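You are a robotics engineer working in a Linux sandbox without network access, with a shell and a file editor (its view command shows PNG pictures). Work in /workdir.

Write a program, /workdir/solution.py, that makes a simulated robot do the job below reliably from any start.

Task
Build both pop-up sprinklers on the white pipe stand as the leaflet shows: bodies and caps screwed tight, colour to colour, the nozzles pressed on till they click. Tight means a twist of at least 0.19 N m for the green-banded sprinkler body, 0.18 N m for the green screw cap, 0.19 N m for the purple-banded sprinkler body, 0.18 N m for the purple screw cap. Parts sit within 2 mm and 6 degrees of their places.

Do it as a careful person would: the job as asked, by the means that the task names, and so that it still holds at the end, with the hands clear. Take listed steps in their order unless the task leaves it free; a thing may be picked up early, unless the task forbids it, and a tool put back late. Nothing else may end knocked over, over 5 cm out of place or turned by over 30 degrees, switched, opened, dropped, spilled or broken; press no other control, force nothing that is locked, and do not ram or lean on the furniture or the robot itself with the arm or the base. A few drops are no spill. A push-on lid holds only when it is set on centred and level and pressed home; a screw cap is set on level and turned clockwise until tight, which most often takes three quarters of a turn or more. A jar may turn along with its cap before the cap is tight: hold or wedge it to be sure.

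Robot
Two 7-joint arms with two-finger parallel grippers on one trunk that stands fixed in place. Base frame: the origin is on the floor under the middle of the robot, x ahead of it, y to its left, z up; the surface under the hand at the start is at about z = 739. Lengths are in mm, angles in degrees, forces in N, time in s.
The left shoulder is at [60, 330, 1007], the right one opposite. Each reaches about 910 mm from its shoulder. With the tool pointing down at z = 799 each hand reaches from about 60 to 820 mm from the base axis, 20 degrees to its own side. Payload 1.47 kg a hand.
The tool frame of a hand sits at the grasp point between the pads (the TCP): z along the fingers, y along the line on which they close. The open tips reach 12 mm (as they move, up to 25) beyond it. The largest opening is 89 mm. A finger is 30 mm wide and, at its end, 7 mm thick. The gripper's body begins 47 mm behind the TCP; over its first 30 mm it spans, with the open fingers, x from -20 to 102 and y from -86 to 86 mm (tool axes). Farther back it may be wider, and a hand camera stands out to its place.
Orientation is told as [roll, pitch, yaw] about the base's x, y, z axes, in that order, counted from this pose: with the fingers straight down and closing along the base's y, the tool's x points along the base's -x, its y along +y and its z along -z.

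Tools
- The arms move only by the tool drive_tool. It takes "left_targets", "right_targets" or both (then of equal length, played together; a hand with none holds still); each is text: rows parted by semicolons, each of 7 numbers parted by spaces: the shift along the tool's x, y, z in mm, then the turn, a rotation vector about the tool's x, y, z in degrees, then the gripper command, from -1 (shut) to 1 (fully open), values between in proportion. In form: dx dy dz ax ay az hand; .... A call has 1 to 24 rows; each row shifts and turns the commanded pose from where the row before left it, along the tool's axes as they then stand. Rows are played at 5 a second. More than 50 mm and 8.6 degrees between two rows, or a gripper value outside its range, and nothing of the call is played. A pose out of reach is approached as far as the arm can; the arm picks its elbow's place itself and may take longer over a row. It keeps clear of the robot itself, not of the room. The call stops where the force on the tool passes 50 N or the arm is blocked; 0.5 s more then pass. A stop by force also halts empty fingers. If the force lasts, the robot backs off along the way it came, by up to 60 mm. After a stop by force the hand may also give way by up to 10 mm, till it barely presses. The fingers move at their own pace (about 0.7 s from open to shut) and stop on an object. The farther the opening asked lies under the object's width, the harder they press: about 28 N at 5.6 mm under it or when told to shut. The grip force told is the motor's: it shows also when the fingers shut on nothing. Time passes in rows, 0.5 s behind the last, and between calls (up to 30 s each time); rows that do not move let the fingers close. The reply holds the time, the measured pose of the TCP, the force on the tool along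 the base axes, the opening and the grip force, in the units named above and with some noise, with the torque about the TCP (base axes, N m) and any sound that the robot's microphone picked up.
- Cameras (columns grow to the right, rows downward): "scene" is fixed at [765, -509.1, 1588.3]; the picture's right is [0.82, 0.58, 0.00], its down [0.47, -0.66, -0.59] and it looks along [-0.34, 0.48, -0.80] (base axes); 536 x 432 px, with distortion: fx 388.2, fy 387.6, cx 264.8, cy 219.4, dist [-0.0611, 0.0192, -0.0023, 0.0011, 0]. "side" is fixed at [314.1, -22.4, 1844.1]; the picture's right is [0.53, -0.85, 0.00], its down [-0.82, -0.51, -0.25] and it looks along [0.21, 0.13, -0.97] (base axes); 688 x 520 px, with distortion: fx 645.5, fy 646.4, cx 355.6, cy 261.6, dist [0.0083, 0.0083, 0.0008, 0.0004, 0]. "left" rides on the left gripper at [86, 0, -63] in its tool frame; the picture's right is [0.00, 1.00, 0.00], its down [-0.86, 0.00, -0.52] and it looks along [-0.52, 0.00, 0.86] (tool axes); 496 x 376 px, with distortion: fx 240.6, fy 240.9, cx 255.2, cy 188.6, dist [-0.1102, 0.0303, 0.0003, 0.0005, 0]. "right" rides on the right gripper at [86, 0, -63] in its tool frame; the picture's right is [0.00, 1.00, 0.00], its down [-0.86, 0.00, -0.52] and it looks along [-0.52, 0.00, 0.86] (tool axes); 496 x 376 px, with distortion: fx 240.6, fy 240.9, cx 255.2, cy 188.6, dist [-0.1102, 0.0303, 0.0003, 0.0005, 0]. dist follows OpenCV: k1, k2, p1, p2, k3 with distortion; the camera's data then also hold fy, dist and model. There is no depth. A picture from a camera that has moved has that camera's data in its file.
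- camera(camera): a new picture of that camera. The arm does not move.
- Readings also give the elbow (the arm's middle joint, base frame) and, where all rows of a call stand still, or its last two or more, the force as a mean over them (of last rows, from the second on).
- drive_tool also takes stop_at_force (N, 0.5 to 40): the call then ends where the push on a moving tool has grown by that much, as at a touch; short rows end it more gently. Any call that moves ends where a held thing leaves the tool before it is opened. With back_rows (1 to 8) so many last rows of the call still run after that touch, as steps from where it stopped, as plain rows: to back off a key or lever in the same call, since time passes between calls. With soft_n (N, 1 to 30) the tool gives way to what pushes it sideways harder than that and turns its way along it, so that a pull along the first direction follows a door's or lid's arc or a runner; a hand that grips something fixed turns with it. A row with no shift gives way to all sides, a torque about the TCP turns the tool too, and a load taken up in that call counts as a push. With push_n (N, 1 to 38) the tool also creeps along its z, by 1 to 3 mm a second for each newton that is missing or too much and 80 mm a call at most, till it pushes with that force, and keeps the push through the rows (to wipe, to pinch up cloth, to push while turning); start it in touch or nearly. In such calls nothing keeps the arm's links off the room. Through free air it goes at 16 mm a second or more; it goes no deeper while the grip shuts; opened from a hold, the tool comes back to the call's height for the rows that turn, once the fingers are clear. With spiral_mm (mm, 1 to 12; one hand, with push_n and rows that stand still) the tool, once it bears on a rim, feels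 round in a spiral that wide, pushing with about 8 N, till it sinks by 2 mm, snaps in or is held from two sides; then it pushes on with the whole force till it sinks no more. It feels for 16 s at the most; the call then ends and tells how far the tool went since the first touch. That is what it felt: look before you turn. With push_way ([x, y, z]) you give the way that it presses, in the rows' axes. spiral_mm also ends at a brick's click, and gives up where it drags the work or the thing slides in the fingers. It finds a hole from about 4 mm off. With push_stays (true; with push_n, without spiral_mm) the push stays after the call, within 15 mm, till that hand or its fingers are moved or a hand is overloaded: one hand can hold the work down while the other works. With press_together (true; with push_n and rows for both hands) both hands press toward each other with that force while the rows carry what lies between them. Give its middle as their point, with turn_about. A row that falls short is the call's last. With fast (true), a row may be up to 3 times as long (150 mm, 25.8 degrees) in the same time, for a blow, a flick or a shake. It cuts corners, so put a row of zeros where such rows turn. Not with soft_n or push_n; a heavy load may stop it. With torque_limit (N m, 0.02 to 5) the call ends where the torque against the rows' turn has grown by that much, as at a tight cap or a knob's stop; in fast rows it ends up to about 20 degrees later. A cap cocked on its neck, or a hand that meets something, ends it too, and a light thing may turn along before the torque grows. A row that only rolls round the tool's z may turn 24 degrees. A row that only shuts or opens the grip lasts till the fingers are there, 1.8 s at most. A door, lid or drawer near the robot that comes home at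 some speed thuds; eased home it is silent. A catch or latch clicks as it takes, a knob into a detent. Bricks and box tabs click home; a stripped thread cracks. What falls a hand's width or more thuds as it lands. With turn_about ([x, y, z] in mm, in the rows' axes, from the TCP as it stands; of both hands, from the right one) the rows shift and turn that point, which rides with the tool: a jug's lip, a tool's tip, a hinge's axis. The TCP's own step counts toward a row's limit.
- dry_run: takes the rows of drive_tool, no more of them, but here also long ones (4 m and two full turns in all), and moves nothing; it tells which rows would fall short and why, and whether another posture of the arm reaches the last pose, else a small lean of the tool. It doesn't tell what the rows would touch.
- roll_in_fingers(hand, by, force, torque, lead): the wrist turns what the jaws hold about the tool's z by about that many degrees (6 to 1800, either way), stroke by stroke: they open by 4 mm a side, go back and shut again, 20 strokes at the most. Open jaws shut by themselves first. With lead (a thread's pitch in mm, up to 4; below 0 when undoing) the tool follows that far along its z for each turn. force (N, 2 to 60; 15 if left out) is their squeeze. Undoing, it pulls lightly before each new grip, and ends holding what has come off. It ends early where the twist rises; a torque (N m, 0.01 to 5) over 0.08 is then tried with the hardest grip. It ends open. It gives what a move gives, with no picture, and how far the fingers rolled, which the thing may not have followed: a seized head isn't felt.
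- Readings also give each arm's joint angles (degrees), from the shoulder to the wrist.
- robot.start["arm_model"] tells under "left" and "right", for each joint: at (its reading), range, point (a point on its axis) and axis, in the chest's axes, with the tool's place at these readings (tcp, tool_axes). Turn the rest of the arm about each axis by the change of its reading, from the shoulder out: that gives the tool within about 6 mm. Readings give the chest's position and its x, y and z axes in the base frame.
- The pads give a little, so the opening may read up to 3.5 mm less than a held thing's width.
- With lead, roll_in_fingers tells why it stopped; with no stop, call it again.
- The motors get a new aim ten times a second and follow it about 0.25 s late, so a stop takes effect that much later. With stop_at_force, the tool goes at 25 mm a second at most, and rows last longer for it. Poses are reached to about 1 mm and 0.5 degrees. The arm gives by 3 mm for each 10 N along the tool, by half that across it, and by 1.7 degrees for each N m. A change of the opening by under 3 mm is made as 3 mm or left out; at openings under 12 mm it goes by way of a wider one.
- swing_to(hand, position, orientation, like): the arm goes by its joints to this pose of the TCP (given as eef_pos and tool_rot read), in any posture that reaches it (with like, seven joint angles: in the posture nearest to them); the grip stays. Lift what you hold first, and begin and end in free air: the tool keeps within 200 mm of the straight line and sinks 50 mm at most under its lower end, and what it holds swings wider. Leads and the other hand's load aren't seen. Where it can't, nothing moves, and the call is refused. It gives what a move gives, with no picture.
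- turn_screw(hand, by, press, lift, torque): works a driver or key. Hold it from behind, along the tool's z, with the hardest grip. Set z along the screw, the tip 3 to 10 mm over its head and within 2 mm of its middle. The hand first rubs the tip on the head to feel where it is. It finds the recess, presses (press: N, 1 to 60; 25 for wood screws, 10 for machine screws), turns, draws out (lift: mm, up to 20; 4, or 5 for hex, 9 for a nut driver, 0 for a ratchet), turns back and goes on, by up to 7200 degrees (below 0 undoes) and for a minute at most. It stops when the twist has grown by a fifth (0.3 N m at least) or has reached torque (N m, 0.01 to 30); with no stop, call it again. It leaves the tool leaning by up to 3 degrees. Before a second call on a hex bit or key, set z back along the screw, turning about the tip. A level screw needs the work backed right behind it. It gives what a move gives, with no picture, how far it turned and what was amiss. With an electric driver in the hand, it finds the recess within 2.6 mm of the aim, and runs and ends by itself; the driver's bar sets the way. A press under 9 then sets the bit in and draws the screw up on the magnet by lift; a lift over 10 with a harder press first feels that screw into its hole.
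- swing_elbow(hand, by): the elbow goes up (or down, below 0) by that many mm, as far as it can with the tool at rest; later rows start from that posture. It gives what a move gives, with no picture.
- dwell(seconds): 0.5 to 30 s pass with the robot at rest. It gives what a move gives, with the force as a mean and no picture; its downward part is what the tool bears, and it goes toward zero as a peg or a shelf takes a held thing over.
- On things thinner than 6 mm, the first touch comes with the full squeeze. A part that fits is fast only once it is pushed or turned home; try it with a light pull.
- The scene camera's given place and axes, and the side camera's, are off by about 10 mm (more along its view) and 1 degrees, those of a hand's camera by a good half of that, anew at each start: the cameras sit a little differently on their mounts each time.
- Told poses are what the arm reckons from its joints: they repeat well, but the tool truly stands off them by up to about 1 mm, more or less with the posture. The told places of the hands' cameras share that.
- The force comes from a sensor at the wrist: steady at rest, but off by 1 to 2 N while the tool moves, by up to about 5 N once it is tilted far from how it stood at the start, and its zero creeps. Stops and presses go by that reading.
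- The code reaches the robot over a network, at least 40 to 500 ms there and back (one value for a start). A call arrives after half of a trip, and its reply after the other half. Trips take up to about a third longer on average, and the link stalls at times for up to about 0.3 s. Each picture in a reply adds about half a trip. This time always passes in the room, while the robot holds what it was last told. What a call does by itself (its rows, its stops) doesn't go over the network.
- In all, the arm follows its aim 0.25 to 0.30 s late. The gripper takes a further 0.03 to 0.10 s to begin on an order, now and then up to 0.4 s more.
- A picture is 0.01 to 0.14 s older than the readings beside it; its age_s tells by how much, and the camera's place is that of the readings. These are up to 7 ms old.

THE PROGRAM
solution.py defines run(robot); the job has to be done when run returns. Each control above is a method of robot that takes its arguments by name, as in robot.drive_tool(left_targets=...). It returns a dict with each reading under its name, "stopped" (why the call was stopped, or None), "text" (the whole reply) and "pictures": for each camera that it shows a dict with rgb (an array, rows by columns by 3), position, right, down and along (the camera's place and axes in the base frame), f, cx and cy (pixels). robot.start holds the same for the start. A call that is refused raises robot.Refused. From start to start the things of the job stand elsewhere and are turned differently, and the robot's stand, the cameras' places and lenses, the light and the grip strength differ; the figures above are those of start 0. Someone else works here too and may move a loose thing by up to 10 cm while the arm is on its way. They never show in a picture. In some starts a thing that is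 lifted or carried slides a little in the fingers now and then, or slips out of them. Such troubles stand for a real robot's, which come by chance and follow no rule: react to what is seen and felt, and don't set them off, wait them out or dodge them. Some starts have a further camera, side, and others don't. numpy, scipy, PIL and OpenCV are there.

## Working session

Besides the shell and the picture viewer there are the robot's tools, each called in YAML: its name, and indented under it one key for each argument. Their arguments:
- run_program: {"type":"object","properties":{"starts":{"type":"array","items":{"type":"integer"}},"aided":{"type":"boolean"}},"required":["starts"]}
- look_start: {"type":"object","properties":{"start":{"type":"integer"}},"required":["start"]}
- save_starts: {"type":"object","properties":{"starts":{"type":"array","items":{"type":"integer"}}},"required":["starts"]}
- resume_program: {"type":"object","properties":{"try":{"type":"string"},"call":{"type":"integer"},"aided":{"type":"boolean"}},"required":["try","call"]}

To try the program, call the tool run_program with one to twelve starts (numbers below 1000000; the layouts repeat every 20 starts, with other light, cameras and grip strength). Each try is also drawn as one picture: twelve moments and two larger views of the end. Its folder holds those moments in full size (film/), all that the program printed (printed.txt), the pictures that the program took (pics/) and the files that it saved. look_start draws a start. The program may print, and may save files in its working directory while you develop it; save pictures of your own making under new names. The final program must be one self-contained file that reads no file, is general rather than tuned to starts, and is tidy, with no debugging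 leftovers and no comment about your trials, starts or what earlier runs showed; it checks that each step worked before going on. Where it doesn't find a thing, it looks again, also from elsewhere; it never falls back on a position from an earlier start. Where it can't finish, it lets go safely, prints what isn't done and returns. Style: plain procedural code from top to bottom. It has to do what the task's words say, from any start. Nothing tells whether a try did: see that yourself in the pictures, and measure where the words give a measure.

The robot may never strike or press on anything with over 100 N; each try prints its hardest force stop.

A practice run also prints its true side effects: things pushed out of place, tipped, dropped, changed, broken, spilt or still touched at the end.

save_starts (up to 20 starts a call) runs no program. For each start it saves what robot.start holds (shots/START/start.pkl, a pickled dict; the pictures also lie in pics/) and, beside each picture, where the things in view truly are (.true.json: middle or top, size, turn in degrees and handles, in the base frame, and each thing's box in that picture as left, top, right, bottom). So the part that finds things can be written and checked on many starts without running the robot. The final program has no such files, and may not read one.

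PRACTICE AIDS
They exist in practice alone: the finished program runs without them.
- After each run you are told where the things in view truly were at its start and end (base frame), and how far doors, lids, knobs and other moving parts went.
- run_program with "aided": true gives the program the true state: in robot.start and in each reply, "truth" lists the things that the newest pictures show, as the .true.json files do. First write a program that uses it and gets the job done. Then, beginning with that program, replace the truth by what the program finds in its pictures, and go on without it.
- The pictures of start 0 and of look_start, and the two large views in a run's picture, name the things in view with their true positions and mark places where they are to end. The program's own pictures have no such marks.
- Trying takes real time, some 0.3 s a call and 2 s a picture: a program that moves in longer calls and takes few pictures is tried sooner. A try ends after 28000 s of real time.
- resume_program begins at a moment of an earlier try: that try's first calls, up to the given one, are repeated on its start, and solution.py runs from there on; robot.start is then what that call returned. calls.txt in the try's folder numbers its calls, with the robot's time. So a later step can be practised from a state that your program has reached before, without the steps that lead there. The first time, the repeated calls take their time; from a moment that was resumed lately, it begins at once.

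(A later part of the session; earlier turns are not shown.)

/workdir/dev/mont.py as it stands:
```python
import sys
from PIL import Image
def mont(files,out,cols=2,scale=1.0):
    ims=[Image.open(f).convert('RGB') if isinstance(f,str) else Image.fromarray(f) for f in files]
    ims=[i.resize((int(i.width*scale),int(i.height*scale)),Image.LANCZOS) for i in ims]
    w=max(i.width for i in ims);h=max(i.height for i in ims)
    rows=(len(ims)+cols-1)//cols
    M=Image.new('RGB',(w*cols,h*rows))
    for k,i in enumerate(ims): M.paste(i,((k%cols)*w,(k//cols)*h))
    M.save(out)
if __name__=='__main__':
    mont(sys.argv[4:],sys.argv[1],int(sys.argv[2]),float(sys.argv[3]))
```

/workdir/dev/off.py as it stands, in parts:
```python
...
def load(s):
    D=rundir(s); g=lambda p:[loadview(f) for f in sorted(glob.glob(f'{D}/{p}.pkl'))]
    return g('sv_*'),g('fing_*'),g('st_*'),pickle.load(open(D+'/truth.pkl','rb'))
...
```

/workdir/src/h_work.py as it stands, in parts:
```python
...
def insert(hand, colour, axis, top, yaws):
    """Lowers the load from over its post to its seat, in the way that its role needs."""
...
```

```bash
cd /workdir && sed -n '1299,1326p;1452,1487p' runs/042_start142/calls.txt | awk '{printf "%s:%s:%s ", $1,$2,substr($4,1,3)}'; cat > solution.py <<'E'
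def run(robot):
    s = robot.start
    print([l for l in s['text'].split('\n') if not l.startswith(('right', 'chest', 'truth', 'left_j', 'left_el'))])
    for t in robot.camera(camera='scene')['truth']:
        if any(w in t['name'] for w in ('filter', 'yellow', 'short riser stem')):
            print(t['name'], t['centre'], t.get('tilt'), t.get('foot_top_z'))
E
cat > /tmp/a.py <<'E'
import glob,cv2,sys,json
import numpy as np
sys.path.insert(0,'dev')
from mont import mont
def crop(f,P,half=45,z=4):
    j=json.load(open(f[:-4]+'.json')); d=np.array(P)-j['position']; a=d@j['along']
    u=j['cx']+j['f']*(d@j['right'])/a; v=j['cy']+j['f']*(d@j['down'])/a
    M=np.array([[z,0,-(u-half)*z],[0,z,-(v-half)*z]],float)
    return cv2.warpAffine(cv2.imread(f)[...,::-1].copy(),M,(2*half*z,2*half*z),flags=cv2.INTER_CUBIC)
G=lambda s:sorted(glob.glob(f'runs/042_start{s}/pics/*.png'),key=lambda f:int(f.split('/')[-1].split('_')[0]))
ims=[crop(f'runs/042_start142/pics/{n}_left.png',(557,186,890)) for n in (1391,1394,1554,1557)]
F=G(144); ims+=[crop(F[i],(563,178,890)) for i in (-20,-19,-11,-10)]
def tcp(f):
    j=json.load(open(f[:-4]+'.json')); p=np.array(j['position']); d=np.array(j['down']); a=np.array(j['along'])
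    return p-86*(-.86*d-.52*a)+80*(-.52*d+.86*a)
F=G(143); i=[i for i,f in enumerate(F) if 'right' in f and np.linalg.norm(tcp(f)[:2]-(457,-414))<14 and tcp(f)[2]<880][-1]
ims+=[cv2.resize(cv2.imread(F[k])[:,60:436,::-1].copy(),(360,360)) for k in (i,i+1)]+[crop(F[k],(559,-62,890)) for k in (i+2,i+3)]
mont(ims,'v/a.png',4,1)
E
python3 /tmp/a.py
```

```text
1299:1884.1:cam 1300:1886.9:dri 1301:1888.3:dri 1302:1889.1:dri 1303:1889.9:dri 1304:1890.7:dri 1305:1891.5:dri 1306:1892.2:dri 1307:1893.0:dri 1308:1893.8:dri 1309:1894.6:dri 1310:1895.6:dri 1311:1896.8:dri 1312:1898.1:dri 1313:1899.1:dri 1314:1899.9:dri 1315:1902.3:dri 1316:1903.1:dri 1317:1903.9:dri 1318:1904.7:dri 1319:1905.4:dri 1320:1906.2:dri 1321:1908.0:dri 1322:1908.9:dri 1323:1913.3:dri 1324:1914.7:dri 1325:1915.7:dwe 1326:1915.8:cam 1452:2125.7:cam 1453:2128.6:dri 1454:2129.8:dri 1455:2130.6:dri 1456:2131.4:dri 1457:2132.2:dri 1458:2132.9:dri 1459:2133.7:dri 1460:2134.5:dri 1461:2135.3:dri 1462:2136.1:dri 1463:2136.8:dri 1464:2137.6:dri 1465:2138.4:dri 1466:2139.2:dri 1467:2140.0:dri 1468:2140.8:dri 1469:2141.5:dri 1470:2142.3:dri 1471:2143.1:dri 1472:2143.9:dri 1473:2144.7:dri 1474:2145.4:dri 1475:2146.2:dri 1476:2147.0:dri 1477:2147.8:dri 1478:2148.6:dri 1479:2149.3:dri 1480:2150.1:dri 1481:2151.1:dri 1482:2152.3:dri 1483:2153.3:dri 1484:2157.7:dri 1485:2158.9:dri 1486:2160.0:dwe 1487:2160.0:cam 
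```

View /workdir/v/a.png

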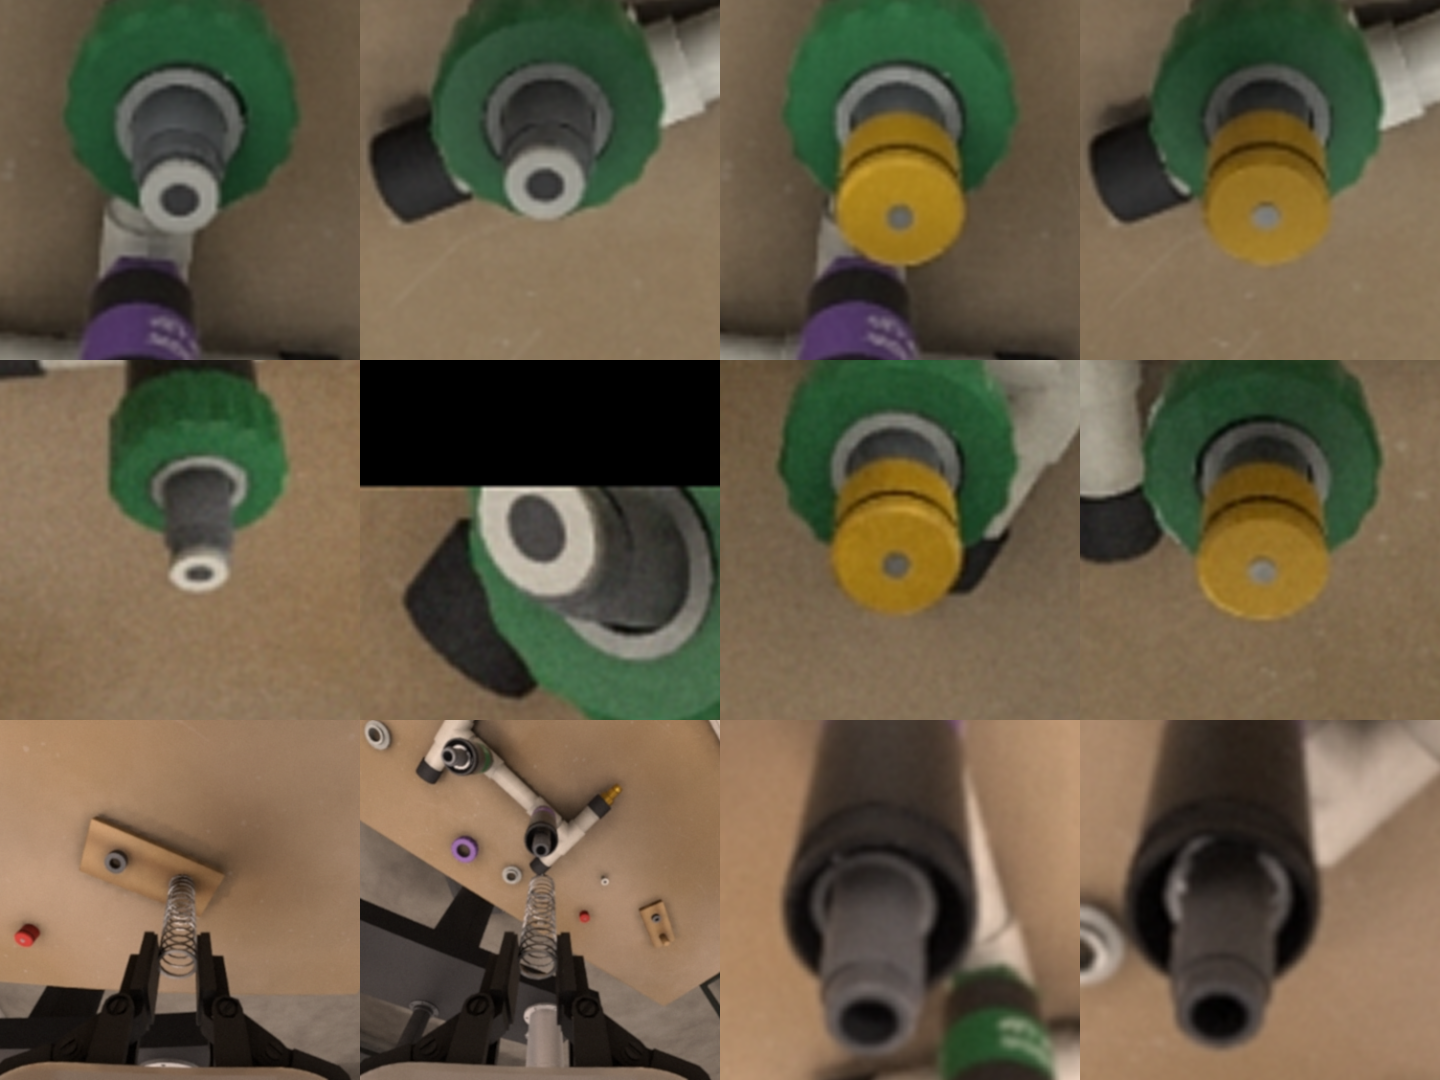

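```bash
cd /workdir && cat solution.py && ls runs/042_start142 && sed -n '1295,1330p;1450,1492p' runs/042_start142/calls.txt | cut -c1-220
```

```text
def run(robot):
    s = robot.start
    print([l for l in s['text'].split('\n') if not l.startswith(('right', 'chest', 'truth', 'left_j', 'left_el'))])
    for t in robot.camera(camera='scene')['truth']:
        if any(w in t['name'] for w in ('filter', 'yellow', 'short riser stem')):
            print(t['name'], t['centre'], t.get('tilt'), t.get('foot_top_z'))
calls.txt
film
film.png
pics
printed.txt
solution.py
1295 1878.4 s drive_tool
1296 1882.2 s drive_tool
1297 1883.0 s drive_tool
1298 1884.0 s dwell
1299 1884.1 s camera
1300 1886.9 s drive_tool
1301 1888.3 s drive_tool
1302 1889.1 s drive_tool
1303 1889.9 s drive_tool
1304 1890.7 s drive_tool
1305 1891.5 s drive_tool
1306 1892.2 s drive_tool
1307 1893.0 s drive_tool
1308 1893.8 s drive_tool
1309 1894.6 s drive_tool
1310 1895.6 s drive_tool
1311 1896.8 s drive_tool
1312 1898.1 s drive_tool
1313 1899.1 s drive_tool
1314 1899.9 s drive_tool
1315 1902.3 s drive_tool
1316 1903.1 s drive_tool
1317 1903.9 s drive_tool
1318 1904.7 s drive_tool
1319 1905.4 s drive_tool
1320 1906.2 s drive_tool
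1321 1908.0 s drive_tool
1322 1908.9 s drive_tool
1323 1913.3 s drive_tool
1324 1914.7 s drive_tool
1325 1915.7 s dwell
1326 1915.8 s camera
1327 1920.2 s drive_tool
1328 1921.3 s dwell
1329 1921.4 s camera
1330 1931.2 s drive_tool
1450 2124.6 s drive_tool
1451 2125.7 s dwell
1452 2125.7 s camera
1453 2128.6 s drive_tool
1454 2129.8 s drive_tool
1455 2130.6 s drive_tool
1456 2131.4 s drive_tool
1457 2132.2 s drive_tool
1458 2132.9 s drive_tool
1459 2133.7 s drive_tool
1460 2134.5 s drive_tool
1461 2135.3 s drive_tool
1462 2136.1 s drive_tool
1463 2136.8 s drive_tool
1464 2137.6 s drive_tool
1465 2138.4 s drive_tool
1466 2139.2 s drive_tool
1467 2140.0 s drive_tool
1468 2140.8 s drive_tool
1469 2141.5 s drive_tool
1470 2142.3 s drive_tool
1471 2143.1 s drive_tool
1472 2143.9 s drive_tool
1473 2144.7 s drive_tool
1474 2145.4 s drive_tool
1475 2146.2 s drive_tool
1476 2147.0 s drive_tool
1477 2147.8 s drive_tool
1478 2148.6 s drive_tool
1479 2149.3 s drive_tool
1480 2150.1 s drive_tool
1481 2151.1 s drive_tool
1482 2152.3 s drive_tool
1483 2153.3 s drive_tool
1484 2157.7 s drive_tool
1485 2158.9 s drive_tool
1486 2160.0 s dwell
1487 2160.0 s camera
1488 2164.5 s drive_tool
1489 2165.5 s dwell
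1490 2165.6 s camera
1491 2176.1 s drive_tool
1492 2179.8 s drive_tool
```

resume_program:
  try: "042_start142"
  call: 1326
  aided: true

```text
start 142: the program ran to its end; ended at 1916 s after 1 calls; force stops 0; side effects: none; picture: runs/043_start142/film.png
truly, at the start (base frame, mm): white pipe stand middle [619.0, 214.0, 762.0], turned 9.0 degrees; short riser stem middle [450.0, 449.0, 785.0], turned -71.0 degrees; short riser spring middle [432.0, 255.0, 766.0], turned -39.0 degrees; wiper seal middle [569.0, 384.0, 743.0], turned -126.0 degrees; nozzle filter middle [362.0, 504.0, 747.0], turned -55.0 degrees; tall riser stem middle [684.0, -46.0, 803.0], turned 18.0 degrees; tall riser spring middle [452.0, -212.0, 795.0], turned -78.0 degrees; wiper seal middle [654.0, -140.0, 743.0], turned -44.0 degrees; nozzle filter middle [546.0, -166.0, 747.0], turned -100.0 degrees; green-banded sprinkler body middle [693.0, 498.0, 755.0], turned -35.0 degrees; green screw cap middle [503.0, 589.0, 745.0], turned 151.0 degrees; yellow spray nozzle middle [351.0, 304.0, 744.0], turned -109.0 degrees; purple-banded sprinkler body middle [500.0, -31.0, 755.0], turned 67.0 degrees; purple screw cap middle [430.0, 166.0, 745.0], turned 55.0 degrees; red spray nozzle middle [600.0, -171.0, 744.0], turned 132.0 degrees; wooden parts holder middle [446.0, -183.0, 755.0], turned -78.0 degrees
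truly, at the end (base frame, mm): white pipe stand middle [614.0, 208.0, 762.0], turned 7.0 degrees; short riser stem middle [557.0, 185.0, 843.0], turned -106.0 degrees; short riser spring middle [558.0, 185.0, 828.0], turned -65.0 degrees; wiper seal middle [558.0, 185.0, 865.0], turned -156.0 degrees; nozzle filter middle [558.0, 186.0, 886.0], turned -72.0 degrees; tall riser stem middle [675.0, 200.0, 861.0], turned 39.0 degrees; tall riser spring middle [674.0, 200.0, 845.0], turned -46.0 degrees; wiper seal middle [675.0, 200.0, 900.0], turned -19.0 degrees; nozzle filter middle [546.0, -166.0, 747.0], turned -100.0 degrees; green-banded sprinkler body middle [557.0, 186.0, 821.0], turned -160.0 degrees; green screw cap middle [557.0, 186.0, 862.0], turned -112.0 degrees; yellow spray nozzle middle [351.0, 304.0, 744.0], turned -109.0 degrees; purple-banded sprinkler body middle [676.0, 201.0, 838.0], turned -50.0 degrees; purple screw cap middle [676.0, 201.0, 897.0], turned -158.0 degrees; red spray nozzle middle [600.0, -171.0, 744.0], turned 132.0 degrees; leaflet middle [921.0, 180.0, 869.0], turned -81.0 degrees
['taken']
short riser stem [557.0, 185.0, 843.0] 0 [794.0, 893.0]
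nozzle filter [558.0, 186.0, 886.0] 0 [875.0, 897.0]
nozzle filter [546.0, -166.0, 747.0] 0 [736.0, 758.0]
yellow spray nozzle [351.0, 304.0, 744.0] 0 [736.0, 753.0]
```

```bash
cd /workdir && grep -n "^def " src/h_work.py && sed -n '/^def tamp/,/^def [a-su-z]/p' src/h_work.py && sed -n '/^def deliver/,/^def [a-ce-z]/p' src/h_work.py
```

```text
5:def pick(thing, hand, how, ready):
57:def slid(load, values):
63:def slippage(view):
84:def follow_load(view):
95:def let_go(hand, height):
102:def set_down(colour):
120:def draw_stand(shift):
141:def make_room(thing, colour):
162:def wrong_grip(trouble):
168:def note_fitted(colour, roles):
173:def sink(hand, aim, floor, force, step=1.5):
188:def comply(hand, push, turn=0, **options):
199:def bear(hand, push):
206:def thread(hand, aim, floor, force=3, step=1.5):
220:def twist(hand):
226:def regrip(hand, yaw):
242:def screw(hand, yaws):
265:def press_on(hand, aim, floor):
272:def tamp(hand, top, yaw, least, most):
290:def take_back(hand, colour, part):
304:def take_aim(hand, colour, yaw):
322:def within_reach(hand, floor, rim):
327:def insert(hand, colour, axis, top, yaws):
362:def deliver(colour):
381:def confirm(colour, role):
395:def fetch(colour, role, may_clear):
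410:def fit_part(colour, role):
433:def tidy_up():
454:def run(robot):
def tamp(hand, top, yaw, least, most):
    """Presses with the shut finger tips on a part till it clicks or is home; tells whether it is."""
    pose = np.r_[top + (tip_length(0) + 22) * UP, yaw, 0, 0]
    move(hand, pose)
    grip(hand, 0)
    tare(hand)
    settle(hand, pose, 0.7)
    move(hand, shifted(pose, -24 * UP), 3, stop_at_force=4)
    for _ in range(50):
        force, excess = felt(hand)[0], hand_pose(hand)[2] - tip_length(0) - top[2]
        if world.clicked or excess < -3 or force[2] > (least if excess < 2 else most):
            break
        nudge(hand, np.r_[0.15 * force[:2], -1.5 if force[2] < 18 else -0.8])
    log('  tamp', force.round(1), round(excess, 1), world.clicked)  #DEV
    nudge(hand, 45 * UP, 8)
    return world.clicked or excess < 2.5


def take_back(hand, colour, part):
    """Tries a part on a post with a light pull, and keeps it if it comes off."""
    pose, _ = grasp(part, 0, hand_pose(hand)[3])
    grip(hand, part.width + SLACK)
    move(hand, pose, 5, stop_at_force=5)
    grip(hand, 0)
    if move(hand, shifted(pose, 25 * UP), 2, stop_at_force=3):
        let_go(hand, skin(part)[:, 2].max())
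        return
    world.load = in_hand(part, pose)
    note_fitted(colour, world.fitted[colour][:-1])
    raise wrong_grip('did not click')


def take_aim(hand, colour, yaw):
    """Brings the load over a post; tells where the post's axis is, and where the stem on it stands."""
    world.post_views = world.post_views or inspect_post(hand, colour, yaw)
    carry(over_post(world.load, colour, yaw, 25))
    views, world.post_views = world.post_views + [look(hand)], []
    if norm(skin(found_anew(world.stand, views[-1:])) - skin(world.stand), axis=1).mean() > 3:
        raise Retry('the stand has shifted')
    axis = top = refined(post(colour, ('post', 'body', 'cap')), views, ACROSS)
    if 'stem' in world.fitted[colour]:
        top = refined(changed(post(colour, ['stem', 'filter']), foot=axis.foot), views, ACROSS)
    log('  aim', (axis.foot - post(colour).foot).round(2), round(axis.support, 2), (top.foot - axis.foot).round(2), round(top.support, 2))  #DEV
    mouth = top.foot + stack_height(colour) * UP
    move(hand, holding(world.load, mouth + hover(world.load) * UP, yaw))
    tare(hand)
    move(hand, holding(world.load, mouth + 6 * UP, yaw), 3, stop_at_force=4)
    return axis.foot, top.foot


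def within_reach(hand, floor, rim):
def deliver(colour):
    """Takes the load to its post, fits it and lets go."""
    hand, kind = world.load.hand, world.load.kind
    if not can_fit(hand, world.load, colour):
        raise wrong_grip('has to be gripped anew')
    yaws = work_yaws(hand, world.load, colour)
    yaw = yaws[0 if kind.role in ('body', 'cap') else len(yaws) // 2]
    axis, top = take_aim(hand, colour, yaw)
    insert(hand, colour, axis, top, yaws)
    part = carried()
    note_fitted(colour, world.fitted[colour] + [kind.role])
    crown = top + stack_height(colour) * UP
    let_go(hand, max(crown[2], skin(part)[:, 2].max()))
    if kind.role == 'filter' and not tamp(hand, crown, yaw, 8, 25):
        raise RuntimeError('the filter does not go home')
    if kind.role == 'nozzle' and not (world.clicked or tamp(hand, crown, yaw, 42, 42)):
        take_back(hand, colour, part)


def confirm(colour, role):
```

```bash
cd /workdir && cat src/a_head.py && cat src/c_motion.py && cat runs/042_start142/printed.txt
```

```text
"""Builds the two pop-up sprinklers on the pipe stand.

Lengths are in mm, angles in degrees, forces in N and torques in N m.  A hand's pose is the
vector [x, y, z, yaw, lean, tilt]: yaw is where its camera side points, tilt lifts that side,
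and lean tips the line on which the fingers close.  A part's pose is its foot and its axis.
"""
from contextlib import suppress
from functools import cache, partial
from itertools import product
from types import SimpleNamespace

import cv2
import numpy as np
from numpy.linalg import norm
from scipy import ndimage
from scipy.spatial import KDTree
from scipy.spatial.distance import cdist
from scipy.spatial.transform import Rotation

HANDS = ('left', 'right')
SIDE = {'left': 1, 'right': -1}
SHOULDER = {hand: np.array([60., 330. * SIDE[hand], 1007.]) for hand in HANDS}
PARKED = {hand: np.array([494., 634 * SIDE[hand], 1090, 35 * SIDE[hand], 0, 0]) for hand in HANDS}
UPPER_ARM, FOREARM, WRIST = np.array([[52.5, 0, 293], [-77.5, 0, 342.5], [-76, 0, 246.8]])
WIDE_OPEN = 88.7
UP = np.array([0., 0., 1.])

world = SimpleNamespace()


class Retry(Exception):
    """Things are not as expected, so the step has to begin again."""


# ---------------------------------------------------------------- reach and clearance

def wrap(angle):
    return (angle + 180) % 360 - 180


def heading(vector):
    return np.degrees(np.arctan2(vector[1], vector[0]))


def spin(axis, angle):
    """Rotation matrices about the x, y or z axis."""
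    return Rotation.from_rotvec(np.multiply.outer(np.radians(angle), np.eye(3)['xyz'.index(axis)])).as_matrix()


def axes(pose):
    return Rotation.from_euler('ZXY', [pose[3], pose[4], -pose[5]], degrees=True).as_matrix() * [1, -1, -1]


def shifted(pose, shift):
    return pose + np.r_[shift, 0, 0, 0]


def reading(hand, name):
    return np.array(world.readings[f'{hand}_{name}'], float)


def pose_of(place, tool_axes):
    return np.r_[place, Rotation.from_matrix(tool_axes * [1, -1, -1]).as_euler('ZXY', degrees=True) * [1, 1, -1]]


def hand_pose(hand):
    told = Rotation.from_euler('xyz', reading(hand, 'tool_rot'), degrees=True).as_matrix()
    return pose_of(reading(hand, 'eef_pos'), told * [-1, 1, -1])


def pose_at(hand, joints):
    """The hand's pose at these joint angles."""
    place, turn = SHOULDER[hand], np.eye(3)
    for axis, angle, link in zip('zyzyzyz', joints, (0 * UP, 0 * UP, UPPER_ARM, FOREARM, 0 * UP, WRIST, 0 * UP)):
        turn = turn @ spin(axis, angle if axis == 'y' else -SIDE[hand] * angle)
        place = place + turn @ link
    return pose_of(place, turn * [-1, -1, 1])


def opening_of(hand):
    return float(reading(hand, 'gripper_width'))


def load_of(hand):
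    return world.load if world.load and world.load.hand == hand else None


def to_polar(hand, pose):
    """A pose as the shoulder sees it: distance, bearing, height, yaw from that bearing, lean, tilt."""
    away = pose[:2] - SHOULDER[hand][:2]
    return np.r_[norm(away), heading(away), pose[2], wrap(pose[3] - heading(away)), pose[4:]]


def from_polar(hand, polar):
    place = SHOULDER[hand] + polar[0] * spin('z', polar[1])[:, 0]
    return np.r_[place[:2], polar[2], polar[1] + polar[3], polar[4:]]


def posture(hand, pose):
    """Joint angles with the elbow up and no joint near its limit, or None if there are none."""
    roll = to_polar(hand, pose)[3]
    q7 = np.tile(np.arange(-72, 73, 3.) - roll, 2)
    branch = np.repeat([1, -1], len(q7) // 2)
    wrist = (axes(pose) * [-1, -1, 1]) @ spin('z', -q7)
    span = pose[:3] - wrist @ WRIST - SHOULDER[hand]
    bend = ((span ** 2).sum(1) - UPPER_ARM @ UPPER_ARM - FOREARM @ FOREARM) / (2 * norm(UPPER_ARM) * norm(FOREARM))
    q4 = heading(FOREARM[::2]) - heading(UPPER_ARM[::2]) + np.degrees(np.arccos(np.clip(bend, -1, 1)))
    in_forearm = spin('y', -q4) @ UPPER_ARM + FOREARM
    in_wrist = np.einsum('nij,ni->nj', wrist, span)
    flex = in_forearm[:, 2] / np.hypot(in_wrist[:, 0], in_wrist[:, 2])
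    q6 = wrap(heading([in_wrist[:, 2], -in_wrist[:, 0]]) + branch * np.degrees(np.arccos(np.clip(flex, -1, 1))))
    forearm = wrist @ spin('y', -q6)
    q5 = wrap(180 * (in_forearm[:, 0] < 0) - heading(np.einsum('nij,ni->jn', forearm, span)))
    upper = forearm @ spin('z', -q5) @ spin('y', -q4)
    sign = np.where(upper[:, 2, 0] <= 0, 1, -1)
    q2 = sign * np.degrees(np.arccos(np.clip(upper[:, 2, 2], -1, 1)))
    q1, q3 = heading(sign * upper[:, :2, 2].T), heading(sign * upper[:, 2, :2].T * [[-1], [1]])
    joints = np.c_[q1, q2, q3, q4, q5, q6, q7]
    elbow_drop = abs(upper[:, 2, 1])
    fine = ((abs(flex) < 1) & (elbow_drop < 0.5) & (q4 > 36) & (q4 < 166)
            & (abs(q5) < 110) & (q6 > -60) & (q6 < 165) & (abs(q7) < 163))
    if abs(roll) > 166 or not fine.any():
        return None
    best = joints[fine][np.argmin((elbow_drop + abs(q5) / 300)[fine])]
    best[::2] *= -SIDE[hand]
    return best


def tip_length(opening):
    """How far the finger tips reach beyond the TCP."""
    return np.sqrt(55 ** 2 - (opening / 2 - 8.9) ** 2) - 30.04


def hand_boxes(opening):
    """Low and high corners of boxes around one half of the hand, in its own axes, finger first."""
    pad, tip = opening / 2, tip_length(opening)
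    return np.array([[[-15, pad, tip - 12], [16.5, pad + 7.5, tip + 1]],
                     [[-15, pad, tip - 58], [16.5, pad + 15, tip - 10]],
                     [[-20, 0, -80], [20, pad + 42, tip - 57]],
                     [[-40, 0, -175], [40, 66, -74]],
                     [[20, 0, -110], [103, 22, -47]],
                     [[-60, 0, -120], [-30, 18, -73]],
                     [[-55, 0, -300], [55, 55, -175]]])


def ground_gaps(pose, opening):
    """Height of each of the hand's boxes over the table."""
    rise = axes(pose)[2]
    rise[1] = -abs(rise[1])
    return pose[2] + (hand_boxes(opening) * rise).min(1).sum(1) - world.table


def clearance(pose, opening, obstacles, load=None):
    """Least distance from the hand, and from the part that it carries, to the obstacle points."""
    local = (obstacles - pose[:3]) @ axes(pose)
    local = local[(abs(local - [0, 0, -90]) < [170, 140, 260]).all(1)]
    boxes = hand_boxes(opening)
    folded = np.c_[local[:, 0], abs(local[:, 1]), local[:, 2]][:, None]
    beyond = np.maximum(boxes[:, 0] - folded, folded - boxes[:, 1])
    gap = (norm(np.maximum(beyond, 0), axis=2) + np.minimum(beyond.max(2), 0)).min(initial=40)
    if load is not None:
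        along = (local - load.foot) @ load.turn[:, 2]
        aside = norm(np.cross(local - load.foot, load.turn[:, 2]), axis=1) - load.kind.radius
        past = np.maximum(-along, along - load.kind.length)
        gap = np.hypot(np.maximum(aside, 0), np.maximum(past, 0)).min(initial=gap)
    return min(gap, ground_gaps(pose, opening)[2:].min())


def room(hand, pose, opening, obstacles, load=None):
    """The clearance of the hand and the forearm; far below zero where the arm cannot or must not go.

    The wrist's housing stands out sideways, so it hangs lower the more the hand is tilted.
    """
    joints = posture(hand, pose)
    if joints is None or SIDE[hand] * pose[1] < -280:
        return -99
    wrist = (axes(pose) * [-1, -1, 1]) @ spin('z', SIDE[hand] * joints[6])
    forearm = pose[:3] - (WRIST + np.outer([0, 70, 140], spin('y', -joints[5])[:, 2])) @ wrist.T
    if forearm[0, 0] < 215 and SIDE[hand] * forearm[0, 1] < 0:
        return -99
    around = min(cdist(obstacles, forearm).min(initial=200), forearm[0, 2] - world.table + 20)
    return min(clearance(pose, opening, obstacles, load), around - 60 - abs(pose[5]))


def sweep(hand, start, end, step=35):
    """Poses, a row apart, that lead round the shoulder from one polar pose to another."""
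    change = abs(end - start)
    way = norm([change[0], np.radians(change[1]) * max(start[0], end[0]), change[2]])
    turn = abs((end - start)[[1, 3]].sum()) + change[4:].sum()
    return [from_polar(hand, polar) for polar in np.linspace(start, end, int(max(way / step, turn / 8.3)) + 2)]


def raised(hand, polar, height, level):
    """That polar pose lifted to a height, pointing down if asked, and drawn in as far as the reach needs."""
    polar = np.r_[polar[:2], max(polar[2], height), polar[3], polar[4:] * (not level)]
    for distance in np.linspace(polar[0], 470, 16):
        polar[0] = distance
        if posture(hand, from_polar(hand, polar)) is not None:
            break
    return polar


def hover(load):
    """The gap to keep under a load, which may slide in the fingers."""
    return 12 + 0.15 * load.kind.length


def safe_height(load):
    """How high the TCP goes for the fingers and their load to pass over all parts, wherever these stand."""
    tallest = max(135, *map(stack_height, POSTS))
    return world.table + tallest + max(45, norm(load.foot) + hover(load) + 5 if load else 0)


def access(hand, pose, opening, obstacles, load=None):
    """The least room at a pose and on the way down to it."""
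    least, end = room(hand, pose, opening, obstacles, load), to_polar(hand, pose)
    if least < 0:
        return least
    way = sweep(hand, raised(hand, end, safe_height(load), False), end)[:-1]
    return min(least, *(room(hand, step, opening, obstacles, load) for step in way))


def route(hand, goal):
    """The ends of the legs of the lowest way up, across and down that keeps clear of everything known."""
    obstacles, options = obstacle_points(), []
    start, end = to_polar(hand, hand_pose(hand)), to_polar(hand, goal)
    for height in safe_height(load_of(hand)) + np.arange(0, 200, 30):
        corners = [raised(hand, start, height, False), raised(hand, start, height, True),
                   raised(hand, end, height, True), raised(hand, end, height, False), end]
        spare = min(clearance(pose, opening_of(hand), obstacles, load_of(hand)) - 18
                    for pair in zip(corners, corners[1:4]) for pose in sweep(hand, *pair))
        options.append((spare, corners))
        if spare >= 0:
            break
    return max(options, key=lambda option: option[0])[1]


# ---------------------------------------------------------------- moving

def drive(hand, poses, **options):
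    """Plays one row for each step from pose to pose, beginning where the hand stands; tells if they were cut short."""
    command = np.clip(2 * world.opening[hand] / WIDE_OPEN - 1, -1, 1)
    rows = []
    for before, after in zip(poses, poses[1:]):
        turn = Rotation.from_matrix(axes(before).T @ axes(after)).as_rotvec(degrees=True)
        row = np.r_[(after - before)[:3] @ axes(before), turn, command]
        rows.append(' '.join(f'{value:.3f}' for value in row))
    for first in range(0, len(rows), 24):
        reply = world.robot.drive_tool(**{f'{hand}_targets': ';'.join(rows[first:first + 24])}, **options)
        world.readings.update(reply)
        world.clicked |= 'snap' in reply['text'] or 'click' in reply['text']
        dev_drive(hand, reply, options)  #DEV
        check_hold()
        if reply['stopped']:
            return True
    return False


def check_hold():
    if world.load and opening_of(world.load.hand) < world.load.width - 5:
        name, world.load, world.doubt = world.load.kind.name, None, True
        raise Retry(f'the {name} has left the fingers')


def move(hand, goal, step=30, **options):
    """Goes to a near pose in a straight line."""
    start = hand_pose(hand)
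    change = np.r_[goal[:3] - start[:3], wrap(goal[3:] - start[3:])]
    count = int(max(norm(change[:3]) / step, abs(change[3:]).sum() / 8)) + 1
    return drive(hand, np.linspace(start, start + change, count + 1), **options)


def nudge(hand, shift, step=30):
    move(hand, shifted(hand_pose(hand), shift), step)


def tare(hand):
    world.tare = [reading(hand, 'ft_force'), reading(hand, 'ft_torque')] @ axes(hand_pose(hand))


def felt(hand):
    """The force and the torque on the tool since it was tared."""
    return [reading(hand, 'ft_force'), reading(hand, 'ft_torque')] - world.tare @ axes(hand_pose(hand)).T


def settle(hand, goal, tolerance):
    """Takes out what the finger tips, or the foot of their load, miss a pose by, unless they touch something."""
    point = world.load.foot if world.load else 20 * UP
    for _ in range(8):
        here = hand_pose(hand)
        miss = (goal - here)[:3] + (axes(goal) - axes(here)) @ point
        if norm(miss * [1, 1, 0.6]) < tolerance or norm(felt(hand)[0]) > 3:
            break
        nudge(hand, 0.6 * miss)


def grip(hand, opening):
    world.opening[hand] = min(opening, WIDE_OPEN)
    drive(hand, [hand_pose(hand)] * 2)
    return opening_of(hand)


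def swing(hand, goal):
    """Goes to a pose by the joints, a piece at a time while the way is clear.  The arm ends in its usual posture."""
    end, obstacles = posture(hand, goal), obstacle_points()
    for _ in range(10):
        start = reading(hand, 'joint angles')
        if end is None or arrived(hand, goal) and abs(end - start).max() < 45:
            break
        way = np.linspace(start, end, int(abs(end - start).max() / 2) + 2)[:31]
        poses = [pose_at(hand, joints) for joints in way]
        if min(clearance(pose, opening_of(hand), obstacles, load_of(hand)) for pose in poses) < 10:
            break
        angles = Rotation.from_matrix(axes(poses[-1]) * [-1, 1, -1]).as_euler('xyz', degrees=True)
        try:
            world.readings.update(world.robot.swing_to(hand=hand, position=poses[-1][:3].tolist(),
                                                       orientation=angles.tolist(), like=way[-1].tolist()))
        except world.robot.Refused:
            drive(hand, poses)
            log('SWING BY ROWS', start.round(), way[-1].round(), reading(hand, 'joint angles').round())  #DEV
        check_hold()
    return arrived(hand, goal)


def arrived(hand, goal):
    miss = hand_pose(hand) - goal
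    return norm(miss[:3]) < 6 and norm(wrap(miss[3:])) < 3


def follow_route(hand, goal):
    """Goes up, across and down to a pose; tells whether the hand got there."""
    for corner in route(hand, goal):
        for _ in range(4):
            if not arrived(hand, from_polar(hand, corner)):
                drive(hand, sweep(hand, to_polar(hand, hand_pose(hand)), corner))
        if not arrived(hand, from_polar(hand, corner)):
            log('FELL SHORT', hand, from_polar(hand, corner).round(), hand_pose(hand).round(), reading(hand, 'joint angles'), world.readings['stopped'])  #DEV
            return False
    return True


def park(hand):
    """Takes the hand aside and unwinds its arm."""
    if wound_up(hand) or not arrived(hand, PARKED[hand]):
        follow_route(hand, PARKED[hand])
        if not swing(hand, PARKED[hand]):
            raise Retry(f'the {hand} arm did not get aside')


def wound_up(hand):
    """Whether the shoulder or the forearm has turned nearly to its limit."""
    return abs(reading(hand, 'joint angles')[[0, 4]]).max() > 140


def lift_elbow(hand):
    """Raises an elbow that has sagged to one side."""
    away, elbow = (reading(hand, name) - SHOULDER[hand] for name in ('eef_pos', 'elbow'))
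    if abs(np.cross(away, elbow)[2]) > 160 * norm(away[:2]):
        before = reading(hand, 'joint angles')  #DEV
        with suppress(world.robot.Refused):
            world.readings.update(world.robot.swing_elbow(hand=hand, by=300))
        log('ELBOW', before, reading(hand, 'joint angles'))  #DEV


def travel(hand, goal):
    """Takes the hand to any pose, after the other one has gone aside; a wound-up arm is unwound on the way."""
    park(HANDS[hand == 'left'])
    if not wound_up(hand) and follow_route(hand, goal):
        lift_elbow(hand)
    if wound_up(hand) or not arrived(hand, goal):
        log('UNWIND', reading(hand, 'joint angles'))  #DEV
        park(hand)
        swing(hand, from_polar(hand, raised(hand, to_polar(hand, goal), PARKED[hand][2], True)))
        if not follow_route(hand, goal):
            raise Retry(f'the {hand} arm did not get there')


def carry(goal):
    """Takes the load to a pose, gently and low over the table where there is such a way."""
    hand, corners = world.load.hand, low_way(world.load, goal)
    park(HANDS[hand == 'left'])
    way = [hand_pose(hand)] + [pose for leg in zip(corners, corners[1:]) for pose in sweep(hand, *leg, 12)[1:]]
    for first in range(0, len(way), 16):
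        if wound_up(hand) or drive(hand, way[first:first + 17]):
            break
    if not arrived(hand, goal) or wound_up(hand):
        log('HIGH CARRY', len(corners))  #DEV
        travel(hand, goal)
Both sprinklers are built.
```

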